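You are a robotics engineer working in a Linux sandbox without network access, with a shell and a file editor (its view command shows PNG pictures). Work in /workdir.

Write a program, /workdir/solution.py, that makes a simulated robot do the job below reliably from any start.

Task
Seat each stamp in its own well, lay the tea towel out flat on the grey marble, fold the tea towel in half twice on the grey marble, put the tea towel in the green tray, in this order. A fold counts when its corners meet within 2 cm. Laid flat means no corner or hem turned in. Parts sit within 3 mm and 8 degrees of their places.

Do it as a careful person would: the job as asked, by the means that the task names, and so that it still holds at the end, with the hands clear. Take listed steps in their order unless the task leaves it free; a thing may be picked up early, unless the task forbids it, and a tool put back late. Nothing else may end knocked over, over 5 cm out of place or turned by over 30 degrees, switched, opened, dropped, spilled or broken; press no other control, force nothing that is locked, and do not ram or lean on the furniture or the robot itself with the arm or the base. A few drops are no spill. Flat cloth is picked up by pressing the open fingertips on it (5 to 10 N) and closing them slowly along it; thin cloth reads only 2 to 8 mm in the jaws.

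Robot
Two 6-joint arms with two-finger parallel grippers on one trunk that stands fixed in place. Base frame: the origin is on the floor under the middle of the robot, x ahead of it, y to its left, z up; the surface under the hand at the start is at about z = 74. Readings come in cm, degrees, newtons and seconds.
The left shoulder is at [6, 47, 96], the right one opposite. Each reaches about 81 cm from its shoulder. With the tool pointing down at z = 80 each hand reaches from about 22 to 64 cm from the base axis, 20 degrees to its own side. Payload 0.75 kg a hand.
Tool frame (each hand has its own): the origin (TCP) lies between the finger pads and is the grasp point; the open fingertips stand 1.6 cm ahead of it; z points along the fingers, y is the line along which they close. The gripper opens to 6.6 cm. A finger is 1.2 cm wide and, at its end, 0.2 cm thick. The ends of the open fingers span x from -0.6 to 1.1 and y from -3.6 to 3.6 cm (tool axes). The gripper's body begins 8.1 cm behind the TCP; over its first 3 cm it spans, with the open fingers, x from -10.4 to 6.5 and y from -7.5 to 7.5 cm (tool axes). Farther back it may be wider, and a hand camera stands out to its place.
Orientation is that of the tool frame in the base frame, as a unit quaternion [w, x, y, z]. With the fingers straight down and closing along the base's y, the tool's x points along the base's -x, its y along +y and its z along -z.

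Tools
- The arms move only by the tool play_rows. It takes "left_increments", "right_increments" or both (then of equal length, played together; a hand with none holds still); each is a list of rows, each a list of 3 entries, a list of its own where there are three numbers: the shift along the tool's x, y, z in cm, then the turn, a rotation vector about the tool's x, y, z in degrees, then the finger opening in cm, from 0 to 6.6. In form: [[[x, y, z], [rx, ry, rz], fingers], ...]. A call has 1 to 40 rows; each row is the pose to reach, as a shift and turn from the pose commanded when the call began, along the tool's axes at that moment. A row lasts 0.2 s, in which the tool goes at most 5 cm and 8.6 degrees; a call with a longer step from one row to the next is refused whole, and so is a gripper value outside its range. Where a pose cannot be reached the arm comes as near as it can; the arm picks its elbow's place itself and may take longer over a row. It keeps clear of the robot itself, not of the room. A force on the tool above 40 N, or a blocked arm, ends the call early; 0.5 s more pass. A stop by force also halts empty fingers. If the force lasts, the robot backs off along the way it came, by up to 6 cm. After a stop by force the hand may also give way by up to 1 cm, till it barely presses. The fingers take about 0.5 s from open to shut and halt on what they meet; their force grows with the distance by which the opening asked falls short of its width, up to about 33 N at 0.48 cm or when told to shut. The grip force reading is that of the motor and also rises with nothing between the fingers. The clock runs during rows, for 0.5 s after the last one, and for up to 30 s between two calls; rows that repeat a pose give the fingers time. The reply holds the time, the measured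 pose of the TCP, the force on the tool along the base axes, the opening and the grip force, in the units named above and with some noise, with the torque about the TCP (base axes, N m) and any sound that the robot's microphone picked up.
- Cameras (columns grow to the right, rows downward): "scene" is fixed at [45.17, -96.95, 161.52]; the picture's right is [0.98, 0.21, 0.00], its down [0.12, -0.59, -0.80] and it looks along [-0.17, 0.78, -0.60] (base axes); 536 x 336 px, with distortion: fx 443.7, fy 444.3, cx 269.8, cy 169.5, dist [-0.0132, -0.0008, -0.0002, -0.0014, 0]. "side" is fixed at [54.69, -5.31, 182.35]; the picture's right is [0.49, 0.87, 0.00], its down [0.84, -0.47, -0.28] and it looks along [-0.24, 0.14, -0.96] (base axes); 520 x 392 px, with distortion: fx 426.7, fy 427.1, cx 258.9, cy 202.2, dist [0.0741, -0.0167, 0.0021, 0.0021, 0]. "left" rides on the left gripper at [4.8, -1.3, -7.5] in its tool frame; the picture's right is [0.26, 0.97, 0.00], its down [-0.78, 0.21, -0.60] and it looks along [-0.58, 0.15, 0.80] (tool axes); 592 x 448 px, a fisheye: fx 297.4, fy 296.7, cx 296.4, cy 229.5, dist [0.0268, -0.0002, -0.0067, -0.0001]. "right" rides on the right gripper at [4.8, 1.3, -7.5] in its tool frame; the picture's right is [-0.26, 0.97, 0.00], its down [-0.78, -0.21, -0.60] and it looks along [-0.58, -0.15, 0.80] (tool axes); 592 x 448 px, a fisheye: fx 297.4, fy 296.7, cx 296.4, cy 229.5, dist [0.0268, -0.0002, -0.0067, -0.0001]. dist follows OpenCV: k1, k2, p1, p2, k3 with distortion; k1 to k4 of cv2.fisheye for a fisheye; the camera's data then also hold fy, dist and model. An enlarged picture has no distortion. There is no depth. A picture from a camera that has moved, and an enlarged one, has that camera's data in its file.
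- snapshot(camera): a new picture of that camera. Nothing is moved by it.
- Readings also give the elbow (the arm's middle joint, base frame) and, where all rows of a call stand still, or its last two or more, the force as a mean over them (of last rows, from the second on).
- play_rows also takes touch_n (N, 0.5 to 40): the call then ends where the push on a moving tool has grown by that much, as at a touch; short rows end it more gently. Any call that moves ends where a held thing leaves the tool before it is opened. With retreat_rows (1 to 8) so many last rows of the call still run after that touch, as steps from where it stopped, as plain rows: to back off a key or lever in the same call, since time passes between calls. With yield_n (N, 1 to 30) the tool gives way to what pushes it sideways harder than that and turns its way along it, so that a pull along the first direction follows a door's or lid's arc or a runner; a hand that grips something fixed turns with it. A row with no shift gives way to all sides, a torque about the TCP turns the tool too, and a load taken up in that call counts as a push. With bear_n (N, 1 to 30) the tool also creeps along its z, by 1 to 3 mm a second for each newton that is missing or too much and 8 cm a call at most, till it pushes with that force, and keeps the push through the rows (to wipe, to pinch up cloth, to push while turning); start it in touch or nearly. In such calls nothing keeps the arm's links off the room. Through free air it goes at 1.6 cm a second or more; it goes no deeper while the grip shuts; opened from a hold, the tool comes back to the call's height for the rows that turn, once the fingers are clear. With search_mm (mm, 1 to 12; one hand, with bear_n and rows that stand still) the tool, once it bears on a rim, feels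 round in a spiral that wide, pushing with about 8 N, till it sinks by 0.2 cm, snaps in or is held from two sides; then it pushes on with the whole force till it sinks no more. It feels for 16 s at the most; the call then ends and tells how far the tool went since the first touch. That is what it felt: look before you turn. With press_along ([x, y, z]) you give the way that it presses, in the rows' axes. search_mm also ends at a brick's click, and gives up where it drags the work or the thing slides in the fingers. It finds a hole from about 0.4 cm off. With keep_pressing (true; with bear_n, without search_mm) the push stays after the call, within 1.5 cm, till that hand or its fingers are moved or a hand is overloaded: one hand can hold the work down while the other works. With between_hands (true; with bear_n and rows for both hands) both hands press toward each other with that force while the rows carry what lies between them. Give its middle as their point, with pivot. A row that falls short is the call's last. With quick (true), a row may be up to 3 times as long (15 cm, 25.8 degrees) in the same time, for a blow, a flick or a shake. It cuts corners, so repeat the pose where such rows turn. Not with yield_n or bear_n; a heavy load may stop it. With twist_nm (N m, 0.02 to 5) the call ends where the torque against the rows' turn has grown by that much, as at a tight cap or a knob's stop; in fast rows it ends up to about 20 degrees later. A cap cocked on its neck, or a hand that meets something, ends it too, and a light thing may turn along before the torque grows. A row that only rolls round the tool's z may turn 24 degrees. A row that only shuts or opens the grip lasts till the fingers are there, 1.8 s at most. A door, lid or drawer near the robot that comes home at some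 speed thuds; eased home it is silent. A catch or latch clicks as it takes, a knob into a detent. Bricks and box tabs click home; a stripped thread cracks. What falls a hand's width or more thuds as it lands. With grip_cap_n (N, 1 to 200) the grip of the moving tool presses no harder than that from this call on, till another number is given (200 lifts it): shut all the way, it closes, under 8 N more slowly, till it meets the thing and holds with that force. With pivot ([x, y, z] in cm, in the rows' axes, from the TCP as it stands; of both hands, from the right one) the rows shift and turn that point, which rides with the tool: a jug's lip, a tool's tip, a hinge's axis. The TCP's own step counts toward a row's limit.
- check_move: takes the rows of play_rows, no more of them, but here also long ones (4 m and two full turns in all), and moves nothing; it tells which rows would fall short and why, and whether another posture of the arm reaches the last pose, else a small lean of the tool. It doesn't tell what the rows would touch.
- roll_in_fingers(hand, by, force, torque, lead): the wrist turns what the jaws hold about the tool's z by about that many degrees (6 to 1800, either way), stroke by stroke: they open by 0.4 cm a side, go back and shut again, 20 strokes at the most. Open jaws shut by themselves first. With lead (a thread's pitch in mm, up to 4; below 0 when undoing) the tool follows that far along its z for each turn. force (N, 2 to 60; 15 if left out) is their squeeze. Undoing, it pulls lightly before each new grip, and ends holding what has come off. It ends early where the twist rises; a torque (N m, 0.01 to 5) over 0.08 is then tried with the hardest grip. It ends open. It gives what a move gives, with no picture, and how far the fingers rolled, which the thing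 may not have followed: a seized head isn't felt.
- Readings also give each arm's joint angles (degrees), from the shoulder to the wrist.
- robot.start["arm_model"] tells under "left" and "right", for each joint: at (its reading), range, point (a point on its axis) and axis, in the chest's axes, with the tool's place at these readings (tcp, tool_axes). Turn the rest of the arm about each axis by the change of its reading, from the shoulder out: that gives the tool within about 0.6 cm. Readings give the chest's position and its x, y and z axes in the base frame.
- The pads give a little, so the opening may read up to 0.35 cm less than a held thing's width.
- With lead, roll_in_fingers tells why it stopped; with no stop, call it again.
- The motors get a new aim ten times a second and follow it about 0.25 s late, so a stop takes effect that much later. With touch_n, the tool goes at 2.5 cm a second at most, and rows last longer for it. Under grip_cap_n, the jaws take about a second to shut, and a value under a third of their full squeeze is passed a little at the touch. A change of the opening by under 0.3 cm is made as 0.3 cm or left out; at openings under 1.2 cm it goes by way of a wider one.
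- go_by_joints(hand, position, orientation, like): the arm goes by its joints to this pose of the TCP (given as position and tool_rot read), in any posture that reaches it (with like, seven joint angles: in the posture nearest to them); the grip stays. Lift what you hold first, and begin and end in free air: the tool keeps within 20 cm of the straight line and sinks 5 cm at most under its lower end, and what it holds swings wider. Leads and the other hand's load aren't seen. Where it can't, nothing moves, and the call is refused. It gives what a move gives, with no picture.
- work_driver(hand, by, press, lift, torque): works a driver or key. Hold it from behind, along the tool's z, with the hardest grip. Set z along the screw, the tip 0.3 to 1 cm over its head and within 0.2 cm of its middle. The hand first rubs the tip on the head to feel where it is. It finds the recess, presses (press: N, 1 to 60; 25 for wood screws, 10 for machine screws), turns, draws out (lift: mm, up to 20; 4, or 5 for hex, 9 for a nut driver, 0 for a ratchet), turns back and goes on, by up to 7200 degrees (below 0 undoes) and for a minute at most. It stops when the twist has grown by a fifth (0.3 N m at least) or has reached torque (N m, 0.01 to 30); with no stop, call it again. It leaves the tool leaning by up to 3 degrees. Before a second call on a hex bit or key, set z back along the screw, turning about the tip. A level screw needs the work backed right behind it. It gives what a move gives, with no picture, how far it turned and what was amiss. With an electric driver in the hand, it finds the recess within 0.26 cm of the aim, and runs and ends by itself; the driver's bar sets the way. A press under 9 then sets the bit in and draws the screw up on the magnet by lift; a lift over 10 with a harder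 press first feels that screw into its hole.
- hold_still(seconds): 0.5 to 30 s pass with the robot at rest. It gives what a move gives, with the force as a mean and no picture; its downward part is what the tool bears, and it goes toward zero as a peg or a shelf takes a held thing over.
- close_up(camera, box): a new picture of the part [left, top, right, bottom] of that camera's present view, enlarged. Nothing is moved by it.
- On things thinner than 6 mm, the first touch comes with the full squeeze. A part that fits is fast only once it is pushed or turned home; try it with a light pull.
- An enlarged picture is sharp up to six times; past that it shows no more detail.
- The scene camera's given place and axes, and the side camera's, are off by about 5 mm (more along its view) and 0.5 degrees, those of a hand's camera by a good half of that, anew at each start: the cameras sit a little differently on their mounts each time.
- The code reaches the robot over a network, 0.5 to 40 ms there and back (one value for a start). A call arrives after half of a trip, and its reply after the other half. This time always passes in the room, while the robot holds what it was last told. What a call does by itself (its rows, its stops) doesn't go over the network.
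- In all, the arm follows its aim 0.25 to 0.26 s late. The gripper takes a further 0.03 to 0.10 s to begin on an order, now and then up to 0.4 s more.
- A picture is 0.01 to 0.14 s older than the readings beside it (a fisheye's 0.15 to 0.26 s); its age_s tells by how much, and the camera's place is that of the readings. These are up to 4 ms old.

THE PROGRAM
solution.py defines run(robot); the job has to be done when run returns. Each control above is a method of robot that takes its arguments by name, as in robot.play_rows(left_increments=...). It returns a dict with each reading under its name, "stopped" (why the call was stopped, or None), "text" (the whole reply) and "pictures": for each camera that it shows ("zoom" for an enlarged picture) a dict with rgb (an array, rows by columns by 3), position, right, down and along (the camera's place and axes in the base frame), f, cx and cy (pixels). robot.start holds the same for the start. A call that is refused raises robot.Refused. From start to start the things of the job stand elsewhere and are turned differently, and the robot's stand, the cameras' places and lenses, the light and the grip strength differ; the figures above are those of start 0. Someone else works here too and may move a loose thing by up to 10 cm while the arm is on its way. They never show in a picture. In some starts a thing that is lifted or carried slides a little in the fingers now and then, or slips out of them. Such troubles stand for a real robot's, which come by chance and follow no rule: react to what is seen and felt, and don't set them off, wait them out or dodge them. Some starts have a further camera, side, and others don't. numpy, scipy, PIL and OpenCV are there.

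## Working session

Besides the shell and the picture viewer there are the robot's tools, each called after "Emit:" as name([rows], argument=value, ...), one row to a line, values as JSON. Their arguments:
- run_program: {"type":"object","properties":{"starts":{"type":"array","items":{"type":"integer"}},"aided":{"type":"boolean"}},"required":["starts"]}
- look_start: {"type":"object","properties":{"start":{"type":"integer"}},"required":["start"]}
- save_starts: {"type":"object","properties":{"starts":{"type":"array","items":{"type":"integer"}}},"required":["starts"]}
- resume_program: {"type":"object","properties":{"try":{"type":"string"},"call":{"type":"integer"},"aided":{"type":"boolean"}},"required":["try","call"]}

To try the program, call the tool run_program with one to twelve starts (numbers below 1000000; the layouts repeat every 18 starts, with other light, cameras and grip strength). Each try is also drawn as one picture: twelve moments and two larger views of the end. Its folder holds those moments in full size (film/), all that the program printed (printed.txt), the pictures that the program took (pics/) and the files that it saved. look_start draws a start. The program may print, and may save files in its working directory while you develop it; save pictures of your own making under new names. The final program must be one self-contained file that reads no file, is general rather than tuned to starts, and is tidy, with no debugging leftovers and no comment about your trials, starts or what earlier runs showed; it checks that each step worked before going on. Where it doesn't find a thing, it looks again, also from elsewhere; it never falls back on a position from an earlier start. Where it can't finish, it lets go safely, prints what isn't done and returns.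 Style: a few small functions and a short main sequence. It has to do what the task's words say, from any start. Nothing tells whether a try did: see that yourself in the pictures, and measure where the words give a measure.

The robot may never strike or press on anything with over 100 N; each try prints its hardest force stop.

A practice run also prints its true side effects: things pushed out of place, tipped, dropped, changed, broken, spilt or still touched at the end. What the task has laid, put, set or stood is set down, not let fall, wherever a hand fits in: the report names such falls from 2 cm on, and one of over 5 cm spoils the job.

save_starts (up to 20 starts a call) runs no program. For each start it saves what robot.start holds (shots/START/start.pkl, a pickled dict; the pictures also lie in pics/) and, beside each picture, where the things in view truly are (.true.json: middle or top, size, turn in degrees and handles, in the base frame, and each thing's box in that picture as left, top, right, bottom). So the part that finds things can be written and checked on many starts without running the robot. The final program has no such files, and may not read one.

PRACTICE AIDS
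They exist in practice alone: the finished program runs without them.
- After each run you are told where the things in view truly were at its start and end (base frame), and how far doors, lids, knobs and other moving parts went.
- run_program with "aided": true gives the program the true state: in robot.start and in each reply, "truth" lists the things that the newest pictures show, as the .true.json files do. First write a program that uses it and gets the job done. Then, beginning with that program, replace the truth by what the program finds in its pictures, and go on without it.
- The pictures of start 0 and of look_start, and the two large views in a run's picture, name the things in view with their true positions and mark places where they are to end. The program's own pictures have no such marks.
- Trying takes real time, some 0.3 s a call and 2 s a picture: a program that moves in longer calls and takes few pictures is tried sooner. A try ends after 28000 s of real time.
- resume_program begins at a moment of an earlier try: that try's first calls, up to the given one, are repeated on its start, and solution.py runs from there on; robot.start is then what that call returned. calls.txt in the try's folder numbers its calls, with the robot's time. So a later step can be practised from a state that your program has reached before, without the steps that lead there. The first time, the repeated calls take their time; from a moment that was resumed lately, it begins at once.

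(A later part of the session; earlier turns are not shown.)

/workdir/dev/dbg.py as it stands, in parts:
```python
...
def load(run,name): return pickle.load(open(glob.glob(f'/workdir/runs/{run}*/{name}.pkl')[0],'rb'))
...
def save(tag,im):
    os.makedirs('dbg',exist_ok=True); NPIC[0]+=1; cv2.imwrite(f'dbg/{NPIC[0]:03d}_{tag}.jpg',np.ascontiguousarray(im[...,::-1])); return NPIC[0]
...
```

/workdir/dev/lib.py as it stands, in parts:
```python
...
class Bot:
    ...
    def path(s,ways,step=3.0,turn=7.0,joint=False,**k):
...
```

```bash
cd /workdir; cat dev/src/f_fold.py; cat dev/dbg.py; cat solution.py; cat runs/052_start5/solution.py; cat dev/build.py
```

```text
# ---------------------------------------------------------------- folding the towel

def level_turn(hand, spot, yaw):
    """A turn for pinching with both fingertips on the cloth."""
    turn = pinch_turn(hand, spot, yaw, [yaw, yaw + 180])
    if turn is None:
        raise Trouble("the towel lies out of reach")
    return turn


def fold_lengthwise(arms, site, towel):
    """Lift the flat towel by the two ends of its long middle line and lay it down double."""
    middle, size, along, _ = towel.frame()
    spots = {}
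    for hand in ("right", "left"):
        inward = SIGN[hand] * along
        near = middle - (size[0] / 2 - 2.2) * inward
        seen = Towel([overlook(arms, hand, box(near, (WIDTH / 2 + 1.5, 2.5)), INWARD[hand])], near - 20, near + 20)
        spots[hand] = seen.middle_across(near, along)
        pinch(arms, hand, spots[hand], level_turn(hand, spots[hand], bearing(inward)), 3.2)
    if not lift(arms, *HANDS):
        raise Trouble("the towel's ends were not both caught")
    half = norm(spots["left"] - spots["right"]) / 2 - 0.2
    lanes = {hand: spots["left"][1] / 2 + spots["right"][1] / 2 - SIGN[hand] * half for hand in HANDS}
    carry(arms, {hand: [tips_at(hand, vec(middle[0] - 2, lanes[hand], TABLE + 17), INWARD[hand])] for hand in HANDS})
    lay(arms, site, lanes, WIDTH / 2 - 1.2, site.edge + 25)
    let_go(arms, *HANDS)
    strip = survey(arms, site)
    if strip.misfit(BLUE_LENGTH, WIDTH / 2) > 1.5:
        raise Trouble("the first fold is not straight")
    return strip


def fold_across(arms, site, strip, hem):
    """Lift the doubled towel by its middle and lay it down in four layers."""
    middle, _, along, across = strip.frame()
    seen = Towel([overlook(arms, "left", box(middle, (WIDTH / 4 + 1.5, 7)))], middle - 12, middle + 12)
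    spot = seen.white_stripe(seen.middle_across(middle, along), along) + (hem * WHITE_STRIPE / 2 - 0.5) * along
    pinch(arms, "left", spot, level_turn("left", spot, bearing(across)), 6.0, force=10)
    if not lift(arms, "left"):
        raise Trouble("the towel's middle was not caught")
    carry(arms, {"left": [tips_at("left", at(spot, TABLE + 24), bearing(across)), tips_at("left", vec(32, site.middle, TABLE + 24), -90)]})
    lay(arms, site, {"left": site.middle}, LENGTH / 2 - 2.5, site.edge + 28)
    let_go(arms, "left")
    packet = see_packet(arms, vec(site.edge + 20, site.middle))
    if packet.misfit(LENGTH / 2 - WHITE_STRIPE, WIDTH / 2) > 2.0:
        raise Trouble("the second fold is not straight")
    return packet


def see_packet(arms, near):
    return Towel([overlook(arms, "left", box(near, (14, 10)), -90)], near - 20, near + 20, TABLE + 0.5)


def put_in_tray(arms, site, packet, hem):
    """Take the folded towel by its last fold and draw it over the rim into the tray."""
    site.tray, site.tray_turn = find_tray(arms, site.tray)
    middle, size, along, across = see_packet(arms, packet.frame()[0]).frame(0)
    spot = middle + (size[0] / 2 + (hem > 0) * WHITE_STRIPE - 0.9) * along
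    pinch(arms, "left", spot, level_turn("left", spot, bearing(across)), 4.4, force=10, thickness=1.5)
    if not lift(arms, "left"):
        raise Trouble("the folded towel was not caught")
    into, yaw = way(site.tray_turn), site.tray_turn - 90
    before = site.tray - (site.tray[0] - site.edge) / into[0] * into
    carry(arms, {"left": [tips_at("left", at(spot - 6 * along, TABLE + 13), -90), tips_at("left", at(spot - 17 * along, TABLE + 25), -90)]})
    path = [(before + 6 * into, 25), (before - 3.5 * into, 22), (before - 3.5 * into, 16.5), (before + 2 * into, 14),
            (site.tray - 3 * into, 7), (site.tray + 8 * into, 2.2)]
    carry(arms, {"left": [tips_at("left", at(place, TABLE + z), yaw) for place, z in path]}, step=1.5)
    let_go(arms, "left", ahead=1)
    return see_packet(arms, site.tray)
"""dev helpers: logging arms, state save/restore for resume"""
import sys,time,pickle,os,glob
sys.path.insert(0,'/workdir/dev')
import main
from main import *
np.set_printoptions(precision=2,suppress=True,linewidth=200)
T0=time.time()
_call=Arms.call
def call(self,control,**k):
    r=_call(self,control,**k)
    extra=[l for l in r['text'].split('\n') if l and not l.startswith(('time','left_','right_','chest','left joints','right joints','stops so'))]
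    if extra: print('   note:',r['time'],control,extra)
    return r
Arms.call=call
def show(a,tag,*hs):
    print(f"[{a.read['time']:.1f}s/{time.time()-T0:.0f}s] {tag}",*[f"{h} at {a.pose(h)[0]} off {a.pose(h)[0]-a.goal(h)[0]} F{a.read[h+'_force']} gap {a.gap(h)} q{a.joints(h).round().astype(int)}" for h in hs])
def thing(src,name):
    for t in (src.read if isinstance(src,Arms) else src).get('truth') or []:
        if t['name']==name: return t
def keep(name,obj): pickle.dump(obj,open(name+'.pkl','wb'))
def load(run,name): return pickle.load(open(glob.glob(f'/workdir/runs/{run}*/{name}.pkl')[0],'rb'))
def quiet():
    sys.stdout=open('log.txt','w',buffering=1)
def draw(pic,solids,pose,spots=None):
    im=np.array(pic['rgb']).copy()
    if spots is not None:
        for u,v in spots.astype(int): im[v,u]=(0,255,255)
    for s in solids:
        c=project(pic,placed(s,pose)); cv2.polylines(im,[np.int32(cv2.convexHull(np.float32(c))*16)],True,(0,0,0),1,cv2.LINE_AA,4)
    return im
NPIC=[0]
def save(tag,im):
    os.makedirs('dbg',exist_ok=True); NPIC[0]+=1; cv2.imwrite(f'dbg/{NPIC[0]:03d}_{tag}.jpg',np.ascontiguousarray(im[...,::-1])); return NPIC[0]
def short(v):
    if isinstance(v,np.ndarray): return str(v) if v.size<25 else f'array{v.shape}'
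    if isinstance(v,(tuple,list)): return '('+', '.join(short(x) for x in v[:8])+')'
    if isinstance(v,Rot): return 'R'
    if isinstance(v,dict): return 'pic' if 'rgb' in v else '{'+', '.join(f'{k}:{short(x)}' for k,x in v.items())+'}'
    if isinstance(v,Arms): return ''
    if isinstance(v,float): return f'{v:.2f}'
    return str(v)
ARMS=[None]
def trace(*names):
    for n in names:
        def wrapf(f,n):
            def g(*a,**k):
                if a and isinstance(a[0],Arms): ARMS[0]=a[0]
                try: r=f(*a,**k)
                except Trouble as e:
                    print(f'[{ARMS[0].read["time"]:.0f}s] {n} raised',e); raise
                A=ARMS[0]
                print(f'[{A.read["time"] if A else 0:.0f}s/{time.time()-T0:.0f}] {n}{short([x for x in a if isinstance(x,str)])} ->',short(r)); return r
            return g
        setattr(main,n,wrapf(getattr(main,n),n))
def watch_fits():
    _fo=main.fit_outline
    def fo(picture,solids,spots,g,f):
        r=_fo(picture,solids,spots,g,f); n=save('fit',draw(picture,solids,r[0],spots)); keep(f'dbg/{n:03d}',(picture,g,f)); print('     fit',n,r[0],round(r[1],2),'moved',r[0]-g[0]); return r
    main.fit_outline=fo

def watch_moves():
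    _lo=Arms.lower_onto
    def lo(s,h,p,R,**k):
        r=_lo(s,h,p,R,**k); print('     lower_onto miss',s.pose(h)[0]-p,s.gap(h)); return r
    Arms.lower_onto=lo
    _ph=main.press_home
    def ph(a,seat,turn):
        r=_ph(a,seat,turn); print('     press_home',r,a.pose('right')[0]-seat,a.read['right_force']); return r
    main.press_home=ph

# ---- checkpoints for resume_program
def ncalls():
    return NC[0]
NC=[0]
class Counting:
    def __init__(s,robot): s._r=robot; s.start=robot.start; s.Refused=robot.Refused
    def __getattr__(s,n):
        f=getattr(s._r,n)
        def g(**k):
            NC[0]+=1; r=f(**k); LAST[0]=r; return r
        return g
LAST=[None]
def checkpoint(a,tag,**extra):
    a.wait(); st={k:v for k,v in a.__dict__.items() if k!='robot'}
    keep('cp_'+tag,dict(state=st,start=a.robot.start,n=NC[0],extra=extra)); print('CHECKPOINT',tag,'call',NC[0],'time',a.read['time'])
def begin(robot):
    """Arms, and the extras of the checkpoint if this is a resumed run"""
    quiet(); r=Counting(robot)
    if robot.start['time']<0.01: a=Arms(r); ARMS[0]=a; return a,None
    for f in sorted(glob.glob('/workdir/runs/*/cp_*.pkl')):
        c=pickle.load(open(f,'rb')); rd=c['state']['read']
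        if abs(rd['time']-robot.start['time'])<0.3 and norm(vec(*rd['left_position'])-robot.start['left_position'])<0.3 and norm(vec(*rd['right_position'])-robot.start['right_position'])<0.3:
            r.start=c['start']; a=Arms(r); a.__dict__.update(c['state']); a.read.update(robot.start); NC[0]=c['n']; ARMS[0]=a; print('resumed',f); return a,dict(c['extra'],tag=f.split('cp_')[1][:-4])
    raise SystemExit('no checkpoint')
def corners(a):
    t=thing(a,'tea towel'); return None if t is None else np.array(t['own_corners'])
def towel(a,tag=''):
    t=thing(a,'tea towel'); print('   towel',tag,*((t['own_corners'],t['lies_open'],'top',t['top_z']) if t else ['unseen']))
def shot(a,tag,pic):
    n=save(tag,pic['rgb']); keep(f'dbg/{n:03d}_{tag}',dict(pic=pic,towel=thing(a,'tea towel'),truth=a.read.get('truth')))
_look=Arms.look
def look(s,*x,**k):
    p=_look(s,*x,**k)
    if LAST[0] and LAST[0].get('truth'): s.read['truth']=LAST[0]['truth']
    return p
Arms.look=look
def draw_towel(T,C=None,true=None):
    im=T.rgb.copy(); px=lambda p:tuple(np.int32((np.asarray(p)[:2]-T.points[0,0,:2])[::-1]*SCALE).tolist())
    cv2.drawContours(im,cv2.findContours(np.uint8(T.shape),cv2.RETR_EXTERNAL,cv2.CHAIN_APPROX_NONE)[0],-1,(255,255,0),1)
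    for s,c,l,w,_ in C or []:
        if s<0.45: continue
        cv2.line(im,px(c),px(c+5*l),(255,0,0),2); cv2.line(im,px(c),px(c+2.5*w),(0,255,0),2); cv2.putText(im,'%d'%(100*s),px(c-2*l-2*w),0,0.45,(0,0,0),1,cv2.LINE_AA)
    for i,c in enumerate([] if true is None else true): cv2.circle(im,px(c),3,(255,0,255),-1)
    return im
def tray(a,tag=''):
    t=thing(a,'green tray'); print('   tray',tag,t and {k:v for k,v in t.items() if k not in('name','box','size')})
def variant(name):
    os.makedirs('/workdir/locks',exist_ok=True)
    for i in range(99):
        try: os.mkdir(f'/workdir/locks/{name}_{i}'); print('VARIANT',i,time.strftime('%H:%M:%S')); return i
        except FileExistsError: pass
def survey_dbg(a,yc,tag):
    a.follow({h:[(None,None,OPEN)] for h in HANDS}); a.park('right')
    area=np.array([[x,yc+y,74] for x in (21,61) for y in (-26,0,26)],float)
    pic=overlook(a,area); shot(a,tag,pic); towel(a); return pic
def P(h,p,yaw=None,g=None): return (p,upright(h,p,yaw),g)
def meet(a):
    c=corners(a); print('   meet 03/12',norm(c[0]-c[3]).round(1),norm(c[1]-c[2]).round(1),'01/23',norm(c[0]-c[1]).round(1),norm(c[2]-c[3]).round(1),'02/13',norm(c[0]-c[2]).round(1),norm(c[1]-c[3]).round(1))
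def pinch2(a,h,spot,turn,width,force=6):
    point = at(spot, TABLE + 0.8) - turn.apply(TIPS)
    a.follow({h: [(point + [0, 0, 4], turn, width), (point, None, None)]}, step=1.5)
    down = turn.inv().apply([0, 0, -1]).tolist()
    a.fingers(h, *[width] * 5, bear_n=force, press_along=down)
    for _ in range(3):
        g=a.gap(h); ok=a.fingers(h, g/2, 0, 0, bear_n=force, press_along=down)
        if ok: break
def TP(h,p,yaw=None,g=None):
    """pose that puts the fingertips at p"""
    R=upright(h,p+[0,0,1.65],yaw); return (p-R.apply(TIPS),R,g)

def watch_cloth():
    """log the towel steps with the truth"""
    def after(name,f):
        g0=getattr(main,name)
        def g(*a,**k):
            A=a[0]
            try: r=g0(*a,**k)
            except Trouble as e: print(f'[{A.read["time"]:.0f}s] {name} raised',e); raise
            print(f'[{A.read["time"]:.0f}s/{time.time()-T0:.0f}] {name}',*[x for x in a if isinstance(x,str)],end=' '); f(A,a,r); return r
        setattr(main,name,g)
    def tw(A):
        t=thing(A,'tea towel'); return 'unseen' if t is None else f"{t['own_corners']} {t['lies_open']} top {t['top_z']}".replace(', ',',')
    def pin(A,a,r):
        h=a[1]; p,R=A.pose(h); tip=p+R.apply(TIPS); c=corners(A)
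        print('spot',a[2].round(1),'miss',(tip-at(a[2],74)).round(1),'lean',round(np.degrees(np.arccos(-R.apply([0,0,1])[2]))),'w',a[4],'gap',A.gap(h),'' if c is None else f'nearest c{norm(c-tip).argmin()} {norm(c-tip).min():.1f}')
    after('pinch',pin)
    after('lift',lambda A,a,r:print(r,[A.gap(h) for h in a[1:]],tw(A)))
    after('stretch',lambda A,a,r:print(round(r,1),[A.gap(h) for h in HANDS],tw(A)))
    after('trail',lambda A,a,r:print(a[3:],tw(A)))
    after('lay',lambda A,a,r:print(tw(A)))
    after('let_go',lambda A,a,r:print(tw(A)))
    after('take_corner',lambda A,a,r:print(r and (round(r.score,2),r.sense)))
    after('find_tray',lambda A,a,r:print(r,(thing(A,'green tray') or {}).get('centre'),(thing(A,'green tray') or {}).get('yaw')))
    def sv(A,a,r):
        print('sides',norm(np.roll(r.quadrilateral(),-1,0)-r.quadrilateral()),'misfit',round(r.misfit(42.8,30.2),2),round(r.misfit(42.8,15.1),2),'hem',r.hem_end(),tw(A))
    after('survey',sv)
    after('see_packet',lambda A,a,r:print('sides',norm(np.roll(r.quadrilateral(),-1,0)-r.quadrilateral()),'misfit',round(r.misfit(20.8,15.1),2),tw(A),corner_gap(A)))
    _i=Towel.__init__
    def init(s,pic,low,high,height=TABLE):
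        A=ARMS[0]; n=NPIC[0]+1; os.makedirs('dbg',exist_ok=True); keep(f'dbg/{n:03d}',dict(pic=pic,low=low,high=high,height=height,towel=thing(A,'tea towel')))
        try: _i(s,pic,low,high,height)
        except Trouble: save('none',pic[0]['rgb']); raise
        caller=sys._getframe(1).f_code.co_name
        save(caller,draw_towel(s,s.corners() if caller in('survey','take_corner') else None,corners(A)))
    Towel.__init__=init
def corner_gap(a):
    c=corners(a); return None if c is None else f'MAX {norm(c[:,None]-c).max():.1f} flat {norm(c[:,None,:2]-c[:,:2]).max():.1f}'
import sys; sys.path.insert(0,'/workdir/dev')
from dbg import *
def peek(a,tag,centre,half=16):
    a.park('right'); pic=overlook(a,'left',box(vec(*centre),(min(half,13),half))); save(tag,redraw(pic,grid(vec(*centre)-half-3,vec(*centre)+half+3,74.3,10))); towel(a,tag); meet(a)
def fold(a,site,near,far,depth,lane,reach,width,force,least):
    line=bearing(far-near); span=norm(far-near)
    view_from_above(a,'left',far,86)
    main.pinch(a,'left',far,pinch_turn('left',far,line+180,[line+180,line],least),width,force)
    a.shift('left',[0,0,1]); a.recover_aim('left')
    if pinch_turn('right',near,line,[line],least) is None or near[0]<25.8:
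        new=vec(28,min(8,near[1])); line2=30
        a.fingers('right',0); a.jump('right',*tips_at('right',at(near,84),line,least)[:2])
        a.follow({'right':[tips_at('right',at(near,76),line,least),tips_at('right',at(near,73.8),line,least)]},step=1); show(a,'pressed','right'); towel(a)
        ok=a.follow({'right':[tips_at('right',at(near+s*(new-near),73.8),line+s*(line2-line),least) for s in (.33,.66,1)],
                  'left':[tips_at('left',at(near+s*(new-near)+span*way(line+s*(line2-line)),75.2),line+s*(line2-line)+180,least) for s in (.33,.66,1)]},step=1.2)
        show(a,f'slid {ok}','right','left'); towel(a); near,line=new,line2
        a.shift('right',[0,0,3])
    else: a.jump('right',*tips_at('right',at(near,84),line,least)[:2])
    turn=pinch_turn('right',near,line,[line],least)
    point=at(near,TABLE+3)-turn.apply(TIPS); a.move('right',point,turn,width)
    a.sink('right',point-[0,0,2.2],1.3); press=dict(bear_n=force,press_along=turn.inv().apply([0,0,-1]).tolist())
    a.fingers('right',*[width]*5,**press); a.fingers('right',width*2/3,width/3,0,0,**press); a.grip['right']=0
    main.lift(a,*HANDS); show(a,'lifted','right','left')
    lanes={'right':lane,'left':lane+span-0.4}
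    mid=(a.goal('left')[0]+a.goal('right')[0])[:2]/2; end=vec(30,lane+span/2)
    carry(a,{h:[tips_at(h,at(mid+s*(end-mid)-SIGN[h]*(span-0.4)/2*way(line+s*(90-line)),TABLE+z),line+s*(90-line)+180*(h=='left'),least) for s,z in ((0,depth*.6),(0,depth+1),(.5,depth+2),(1,depth+2))] for h in HANDS})
    towel(a,'hang')
    main.lay(a,site,lanes,depth-1.2,reach,lean=least); main.let_go(a,*HANDS)
def run(robot):
    a,cp=begin(robot); watch_cloth(); site=cp['site']
    try:
        c=corners(a)[:,:2]; near,far=(c[0]+c[1])/2,(c[2]+c[3])/2; d=unit(far-near)
        fold(a,site,near+4*d,far-1.5*d,22,site.low+5,46,3.4,6,0); peek(a,'fold1',(37,site.low+17)); checkpoint(a,'fold1',site=site)
        c=corners(a)[:,:2]; near=c.mean(0); d=way(bearing((c[0]+c[1]-c[2]-c[3]))); d=vec(d[1],-d[0]); d*=np.sign(d[0])
        fold(a,site,near+2*d,near+20*d,15.1,site.low+12,44,4.2,9,12); peek(a,'fold2',(39,site.low+21),13); checkpoint(a,'fold2',site=site)
    except (Trouble,robot.Refused) as e:
        print('FAILED',repr(e))
    except Exception:
        import traceback; print(traceback.format_exc())
import sys; sys.path.insert(0,'/workdir/dev')
from dbg import *
def run(robot):
    a,cp=begin(robot); watch_cloth(); v=variant('r052')
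    main.EDGE_DRAG[0]=v%2==0; main.BESIDE[0]=(0.3,-0.5)[v//2%2]; print('edge drag',main.EDGE_DRAG,'beside',main.BESIDE)
    try:
        if cp is None:
            main.calibrate(a); site=main.Site(a); print('site',site.marble,site.tray); checkpoint(a,'site',site=site); tag='site'
        else: site,tag=cp['site'],cp['tag']
        towel=main.spread(a,site); hem=towel.hem_end(); checkpoint(a,'flat',site=site)
        strip=main.fold_lengthwise(a,site,towel); checkpoint(a,'fold1',site=site,hem=hem)
        packet=main.fold_across(a,site,strip,hem); checkpoint(a,'fold2',site=site,hem=hem)
        main.put_in_tray(a,site,packet,hem); tray(a)
    except (Trouble,robot.Refused) as e:
        print('FAILED',repr(e))
    except Exception:
        import traceback; print(traceback.format_exc())
import glob
open('/workdir/dev/main.py','w').write('\n\n'.join(open(f).read() for f in sorted(glob.glob('/workdir/dev/src/*.py'))))
```

View /tmp/a.png

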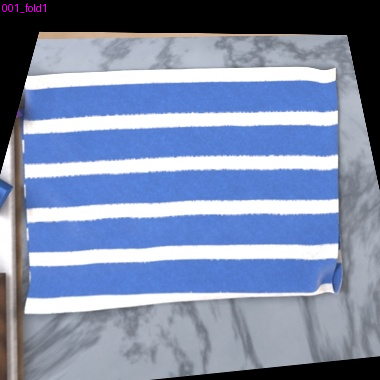

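```bash
cd /workdir; ls runs | tail -50 | tr '\n' ' '; for r in runs/046* runs/047* runs/050*; do echo == $r; grep -v "^   note" $r/log.txt | cut -c1-260 | tail -22; done
```

```text
020_start3 021_start20 021_start25 021_start26 021_start31 021_start35 021_start47 022_start0 022_start13 022_start2 022_start5 022_start8 022_start9 026_start0 027_start2 028_start2 029_start2 030_start13 031_start13 032_start13 033_start13 034_start13 035_start13 036_start13 037_start13 038_start13 039_start13 040_start13 041_start13 042_start13 043_start13 044_start13 045_start13 046_start13 047_start13 048_start13 049_start13 050_start13 051_start13 051_start2 051_start8 052_start0 052_start1 052_start13 052_start3 052_start4 052_start5 052_start8 052_start9 053_start5 == runs/046_start13
resumed /workdir/runs/040_start13/cp_fold2.pkl
   towel 75.3 [[30.0, 8.3, 74.1], [28.9, 10.6, 74.8], [29.1, 9.6, 75.2], [29.9, 8.6, 74.3]] 0.25 top 76.5
   meet 03/12 0.4 1.1 01/23 2.6 1.6 02/13 1.9 2.3
   towel 74.9 [[30.0, 8.3, 74.1], [29.0, 10.7, 74.8], [29.1, 9.6, 75.2], [29.9, 8.6, 74.3]] 0.25 top 76.3
   meet 03/12 0.4 1.2 01/23 2.7 1.6 02/13 1.9 2.3
== runs/047_start13
resumed /workdir/runs/037_start13/cp_hang2.pkl
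   towel  [[32.1, 9.4, 74.1], [29.7, 10.0, 74.7], [29.7, 9.5, 74.8], [30.7, 9.6, 74.2]] 0.24 top 78.5
   meet 03/12 1.4 0.5 01/23 2.5 1.2 02/13 2.5 1.2
   towel  [[32.1, 9.4, 74.1], [29.7, 10.0, 74.7], [29.7, 9.5, 74.8], [30.7, 9.6, 74.2]] 0.26 top 76.2
   meet 03/12 1.4 0.5 01/23 2.5 1.2 02/13 2.5 1.2
CHECKPOINT fold2 call 158 time 284.8
   towel 75.3 [[32.1, 9.4, 74.1], [29.7, 10.0, 74.7], [29.7, 9.5, 74.8], [30.7, 9.6, 74.2]] 0.26 top 76.2
   meet 03/12 1.4 0.5 01/23 2.5 1.2 02/13 2.5 1.2
   towel 74.9 [[32.1, 9.4, 74.1], [29.7, 9.9, 74.8], [29.7, 9.5, 74.7], [30.7, 9.6, 74.2]] 0.26 top 76.2
   meet 03/12 1.4 0.4 01/23 2.5 1.1 02/13 2.5 1.2
== runs/050_start13
resumed /workdir/runs/047_start13/cp_fold2.pkl
VARIANT 3 03:51:29
   towel pinched [[34.9, 9.1, 74.1], [32.7, 10.0, 74.8], [32.7, 9.4, 74.8], [33.4, 9.3, 74.2]] 0.21 top 77.8
[297.9s/43s] p left at [47.16 16.56 75.97] off [0. 0. 0.] F[-3.2, 3.2, 13.2] gap 0.64 q[ 36  46  77   0  56 -53]
   towel hang [[36.3, 7.5, 86.3], [33.6, 9.6, 83.8], [33.5, 8.5, 83.9], [35.7, 8.5, 84.4]] 0.09 top 100.8
[301.5s/57s] up left at [36.07 16.88 99.33] off [0. 0. 0.] F[2.1, -0.3, -6.2] gap 0.62 q[ 45  14  84   0  82 -45]
   towel touch [[24.9, 39.9, 80.2], [22.5, 42.2, 77.6], [22.5, 41.1, 77.7], [24.6, 40.9, 78.3]] 0.08 top 94.6
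   towel down [[36.6, 38.8, 74.5], [33.7, 41.2, 75.3], [34.0, 40.1, 75.3], [35.0, 40.1, 74.6]] 0.22 top 79.6
   towel released [[36.6, 38.8, 74.5], [33.7, 41.2, 75.3], [33.9, 40.1, 75.3], [34.9, 40.1, 74.5]] 0.24 top 78.2
   meet 03/12 2.1 1.1 01/23 3.8 1.3 02/13 3.1 1.8
   tray  {'centre': [40.9, 48.0, 75.1], 'yaw': -95.0, 'tilt': 0, 'foot_top_z': [74.0, 76.2]}
   towel  [[36.6, 38.8, 74.5], [33.7, 41.2, 75.3], [33.9, 40.1, 75.3], [34.9, 40.1, 74.5]] 0.24 top 78.2
CHECKPOINT tray call 171 time 320.5
```

```bash
cd /workdir; cat runs/053_start5/log.txt | cut -c1-300; cat runs/047*/solution.py | head -60; nproc; free -g | head -2
```

```text
resumed /workdir/runs/052_start5/cp_flat.pkl
[257s/526] pinch left spot [50.8 13.8] miss [ 0.2 -0.2  0.1] lean 1 w 3.4 gap 0.24 nearest c2 19.3
[264.5s/541s] pressed right at [25.58 14.2  75.87] off [-0.12  0.29  0.48] F[-6.5, -18.9, 8.2] gap 0.0 q[72 63 46  0 52 74]
   towel  [[22.9, 36.4, 74.2], [23.6, -7.8, 74.2], [54.4, -5.4, 74.1], [53.7, 34.0, 74.6]] 0.94 top 76.0
[266.4s/546s] slid True right at [28.01  8.41 75.9 ] off [-0.16  0.39  0.44] F[7.7, 22.0, -4.2] gap 0.0 q[68 62 45  0 68 38] left at [49.47 20.22 76.97] off [-0.1  -0.23  0.12] F[13.4, -9.9, -5.0] gap 0.24 q[  32   45   77    0   57 -118]
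   towel  [[18.4, 28.1, 72.8], [33.0, -10.3, 74.2], [60.6, 3.7, 74.1], [47.7, 36.8, 74.4]] 0.87 top 77.2
[280s/578] lift left right True [0.24, 0.24] [[18.1,25.8,72.5],[32.3,-8.9,74.2],[60.1,4.5,74.1],[46.5,36.8,74.4]] 0.82 top 79.5
[280.0s/578s] lifted right at [28.04  8.23 78.7 ] off [0. 0. 0.] F[1.1, -0.7, -6.9] gap 0.24 q[69 60 44 -3 72 40] left at [49.64 20.32 80.02] off [0. 0. 0.] F[-0.3, -0.6, -6.9] gap 0.24 q[  31   42   76    0   62 -118]
   towel hang [[31.0, -8.0, 77.1], [32.4, -8.2, 80.5], [28.5, 21.3, 78.7], [27.7, 22.4, 77.4]] 0.09 top 100.6
[292s/619] lay [[25.6,-9.4,74.1],[29.0,-9.9,74.1],[27.0,21.3,74.2],[25.3,21.8,74.1]] 0.49 top 78.4
[296s/625] let_go left right [[25.7,-9.4,74.1],[29.0,-9.9,74.1],[27.0,21.3,74.2],[25.3,21.8,74.1]] 0.52 top 75.8
   towel fold1 [[25.7, -9.4, 74.1], [29.0, -9.9, 74.1], [27.0, 21.3, 74.2], [25.3, 21.8, 74.1]] 0.52 top 75.8
   meet 03/12 31.2 31.3 01/23 3.3 1.8 02/13 30.7 31.9
CHECKPOINT fold1 call 176 time 303.2
[322s/675] pinch left spot [46.7  6.7] miss [ 0.5 -0.2  0.3] lean 13 w 4.2 gap 0.51 nearest c1 23.6
   note: 329.4 play_rows ['right hand out of reach, approached as far as the arm can: row 27 (row 27: the arm would meet the other arm; short by 1.7 cm and 1.0 degrees)']
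   note: 330.6 play_rows ['right hand out of reach, approached as far as the arm can: row 1 (row 1: the arm would meet the other arm; short by 1.9 cm and 4.0 degrees)']
   note: 331.3 play_rows ['right hand out of reach, approached as far as the arm can: row 1 (row 1: the arm would meet the other arm; short by 0.7 cm and 1.0 degrees)']
   note: 332.0 play_rows ["right hand out of reach, approached as far as the arm can: row 1 (row 1: the arm would meet the robot's body; short by 0.0 cm and 0.0 degrees)"]
[335s/711] lift left right False [0.22, 0.0] [[27.3,-9.3,74.1],[30.7,-9.5,74.1],[28.9,21.1,74.2],[27.3,21.7,74.2]] 0.49 top 78.5
[334.7s/711s] lifted right at [28.65  4.75 89.04] off [0. 0. 0.] F[-0.2, -1.1, -6.9] gap 0.0 q[67 38 67  0 63 65] left at [46.65  6.77 78.96] off [0. 0. 0.] F[1.1, -1.6, -6.3] gap 0.22 q[  48   50   64  -11   58 -124]
   note: 335.4 play_rows ['right hand out of reach, approached as far as the arm can: row 1 (row 1: the arm would meet the other arm; short by 2.5 cm and 2.0 degrees)']
FAILED Trouble('the arms were held up')
import sys; sys.path.insert(0,'/workdir/dev')
from dbg import *
def run(robot):
    a,cp=begin(robot); yc=cp['yc']; h='left'
    if cp['tag']=='hang2':
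        y=yc+3
        a.follow({h:[P(h,vec(24,y,101),-90),P(h,vec(16,y,100),-90),P(h,vec(16,y,93),-90),P(h,vec(22,y,90),-90)]},step=1.8)
        a.follow({h:[P(h,vec(36,y,80),-90),P(h,vec(48,y,77.4),-90)]},step=1.5); towel(a); meet(a)
        a.follow({h:[(None,None,2.5),(None,None,2.5),(None,None,2.5),(a.goal(h)[0]+[1,0,6],None,None)]},step=1); towel(a); meet(a)
        a.follow({h:[P(h,vec(38,y,95),0,OPEN)]}); shot(a,'fold2',a.look(h,around(vec(37,y,74),14,1))); checkpoint(a,'fold2',yc=yc)
    if cp['tag'] in('hang2','fold2'):
        for z in (75.3,74.9):
            c=corners(a).mean(0); x=c[0]+4.5
            a.follow({h:[TP(h,vec(x,c[1]+11,78),-90,5),TP(h,vec(x,c[1]+11,z),-90),TP(h,vec(x,c[1]-2,z),-90),TP(h,vec(x,c[1]-2,78),-90)]},step=0.9); towel(a,z); meet(a)
        a.follow({h:[P(h,vec(38,18,95),0,OPEN)]}); shot(a,'ironed',a.look(h,around(vec(37,18,74),14,1)))
        return
    for side,lean,d,o in ((3.5,8,1.7,1.0),(8,16,1.7,1.0),(3.5,25,1.7,0.6)):
        c=corners(a)[:,:2]; src=c[3]; dst=(c[1]+c[2])/2; l=unit(src-dst); w=vec(l[1],-l[0])
        spot=src-side*w-(d-o)/2*l; turn=tool(bearing(w),lean,bearing(-l)); a.follow({h:[(at(spot,84),turn,d+o)]})
        point=at(spot,75.3)-turn.apply(TIPS); down=turn.inv().apply([0,0,-1]).tolist()
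        a.move(h,point,step=1.5); a.fingers(h,*[d+o]*5,bear_n=6,press_along=down); show(a,'pressed',h)
        a.fingers(h,(d+o)/2,0,0,bear_n=6,press_along=down)
        a.shift(h,at(-2*l,3)); a.recover_aim(h); show(a,f'lean {lean}',h); towel(a)
        shot(a,f'grip{lean}',a.look(h,around(a.pose(h)[0]-[0,0,3],4,4)))
        a.follow({h:[TP(h,at(spot-l,75.2),bearing(w)),(None,None,2),(None,None,2),TP(h,at(spot+l,79),bearing(w))]},step=1); towel(a)
2
               total        used        free      shared  buff/cache   available
Mem:               3           0           3           0           0           3
```

```bash
cd /workdir
grep -v "^   note" runs/052_start5/log.txt | cut -c1-250 | tail -22; ls runs/052_start5/dbg | tail -20 | tr '\n' ' '; cat dev/mont.py
```

```text
[187s/512] survey sides [28.64 23.85 44.91 20.62] misfit 10.89 10.89 hem -1 [[27.3,30.9,75.8],[39.9,8.1,74.1],[25.9,-9.3,76.0],[50.6,24.7,74.2]] 0.52 top 77.2
[207s/589] pinch left spot [47.6 23.8] miss [ 0.1 -0.1  0.1] lean 0 w 3.4 gap 0.3 nearest c3 2.6
[208s/595] lift left True [0.3] [[28.2,31.3,75.8],[39.9,8.0,74.1],[25.9,-9.3,75.8],[49.8,24.0,78.1]] 0.51 top 78.4
[208s/595] take_corner left (np.float64(0.72), -1)
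[215s/621] stretch 41.0 [0.3, 0.27] [[26.7,36.6,78.7],[26.0,-6.2,79.0],[27.8,-8.0,107.6],[28.4,36.0,107.8]] 0.07 top 108.8
[223s/664] lay [[21.7,36.5,74.1],[21.5,-7.5,74.2],[50.2,-8.1,76.2],[51.0,35.0,76.9]] 0.95 top 77.4
[226s/670] let_go left right [[21.7,36.5,74.1],[21.5,-7.5,74.2],[52.0,-8.1,74.1],[52.5,35.6,74.7]] 0.98 top 75.1
[236s/686] survey sides [42.95 30.47 42.6  30.98] misfit 0.6 12.22 hem 1 [[21.7,36.5,74.1],[21.5,-7.5,74.2],[52.0,-8.1,74.1],[52.5,35.6,74.7]] 0.98 top 75.1
CHECKPOINT flat call 145 time 238.0
[257s/734] pinch right spot [36.5 -6.3] miss [0.1 0.1 0.2] lean 0 w 3.2 gap 0.24 nearest c1 11.6
[278s/815] pinch left spot [36.5 33. ] miss [0.3 0.1 0. ] lean 0 w 3.2 gap 0.32 nearest c0 13.7
[280s/820] lift left right True [0.3, 0.24] [[23.7,36.1,74.1],[24.7,-8.2,74.2],[50.8,-8.8,74.1],[50.9,35.6,74.4]] 0.88 top 78.3
[289s/876] lay [[31.6,35.9,74.3],[32.5,-8.3,74.4],[31.2,-8.6,75.3],[31.5,36.0,74.1]] 0.48 top 77.0
[293s/885] let_go left right [[31.6,35.9,74.3],[32.3,-8.2,74.4],[31.0,-8.5,75.3],[31.5,36.0,74.1]] 0.49 top 76.1
[302s/900] survey sides [42.34 14.51 43.02 15.33] misfit 12.07 1.04 hem 1 [[31.6,35.9,74.3],[32.3,-8.2,74.4],[31.0,-8.5,75.3],[31.5,36.0,74.1]] 0.49 top 76.1
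CHECKPOINT fold1 call 180 time 303.9
[319s/937] pinch left spot [37.4 13.1] miss [0.4 0.  0.1] lean 1 w 6.0 gap 0.95 nearest c1 20.3
[320s/943] lift left True [0.78] [[31.1,33.4,74.3],[32.1,-6.1,74.4],[30.8,-6.3,75.3],[31.0,33.6,74.1]] 0.45 top 78.7
[333s/1002] lay [[30.0,17.6,75.6],[31.2,15.0,74.2],[33.1,1.6,74.1],[37.0,21.3,74.5]] 0.19 top 78.1
[341s/1033] let_go left [[30.0,17.7,75.3],[31.0,14.9,74.2],[33.1,1.6,74.1],[37.0,21.3,74.5]] 0.2 top 78.1
[345s/1040] see_packet sides [23.18 15.19 14.59 15.31] misfit 4.77 [[30.0,17.7,75.3],[31.0,14.9,74.2],[33.1,1.6,74.1],[37.0,21.3,74.5]] 0.2 top 78.1 MAX 20.1 flat 20.1
FAILED Trouble('the second fold is not straight')
005.pkl 005_take_corner.jpg 006.pkl 006_take_corner.jpg 007.pkl 007_survey.jpg 008.pkl 008_take_corner.jpg 009.pkl 009_survey.jpg 010.pkl 010_fold_lengthwise.jpg 011.pkl 011_fold_lengthwise.jpg 012.pkl 012_survey.jpg 013.pkl 013_fold_across.jpg 014.pkl 014_see_packet.jpg import sys, numpy as np
from PIL import Image, ImageDraw
def mont(files,out='/tmp/a.png',cols=3,scale=1.0):
    ims=[Image.open(f).convert('RGB') if isinstance(f,str) else Image.fromarray(f) for f in files]
    ims=[i.resize((int(i.width*scale),int(i.height*scale)),Image.LANCZOS) for i in ims]
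    w=max(i.width for i in ims);h=max(i.height for i in ims)
    rows=(len(ims)+cols-1)//cols
    M=Image.new('RGB',(w*min(cols,len(ims)),h*rows))
    for k,i in enumerate(ims):
        if isinstance(files[k],str): ImageDraw.Draw(i).text((2,2),files[k].split('/')[-1][:-4],fill=(255,0,255))
        M.paste(i,((k%cols)*w,(k//cols)*h))
    M.save(out)
if __name__=='__main__':
    mont(sys.argv[3:],cols=int(sys.argv[1]),scale=float(sys.argv[2]))
```

```bash
cd /workdir; python3 dev/mont.py 3 1.3 runs/052_start5/dbg/009_survey.jpg runs/052_start5/dbg/012_survey.jpg runs/052_start5/dbg/014_see_packet.jpg && python3 - <<'E'
import sys; sys.path.insert(0,'/workdir/dev')
import pickle,cv2,numpy as np
from PIL import Image
d=pickle.load(open('/workdir/runs/052_start5/dbg/013.pkl','rb'))
a=Image.open('/tmp/a.png'); b=Image.fromarray(d['pic'][0]['rgb']); print(a.size,b.size)
M=Image.new('RGB',(max(a.width,b.width),a.height+b.height)); M.paste(a,(0,0)); M.paste(b,(0,a.height)); M.save('/tmp/a.png')
E
```

```text
(1449, 390) (592, 592)
```

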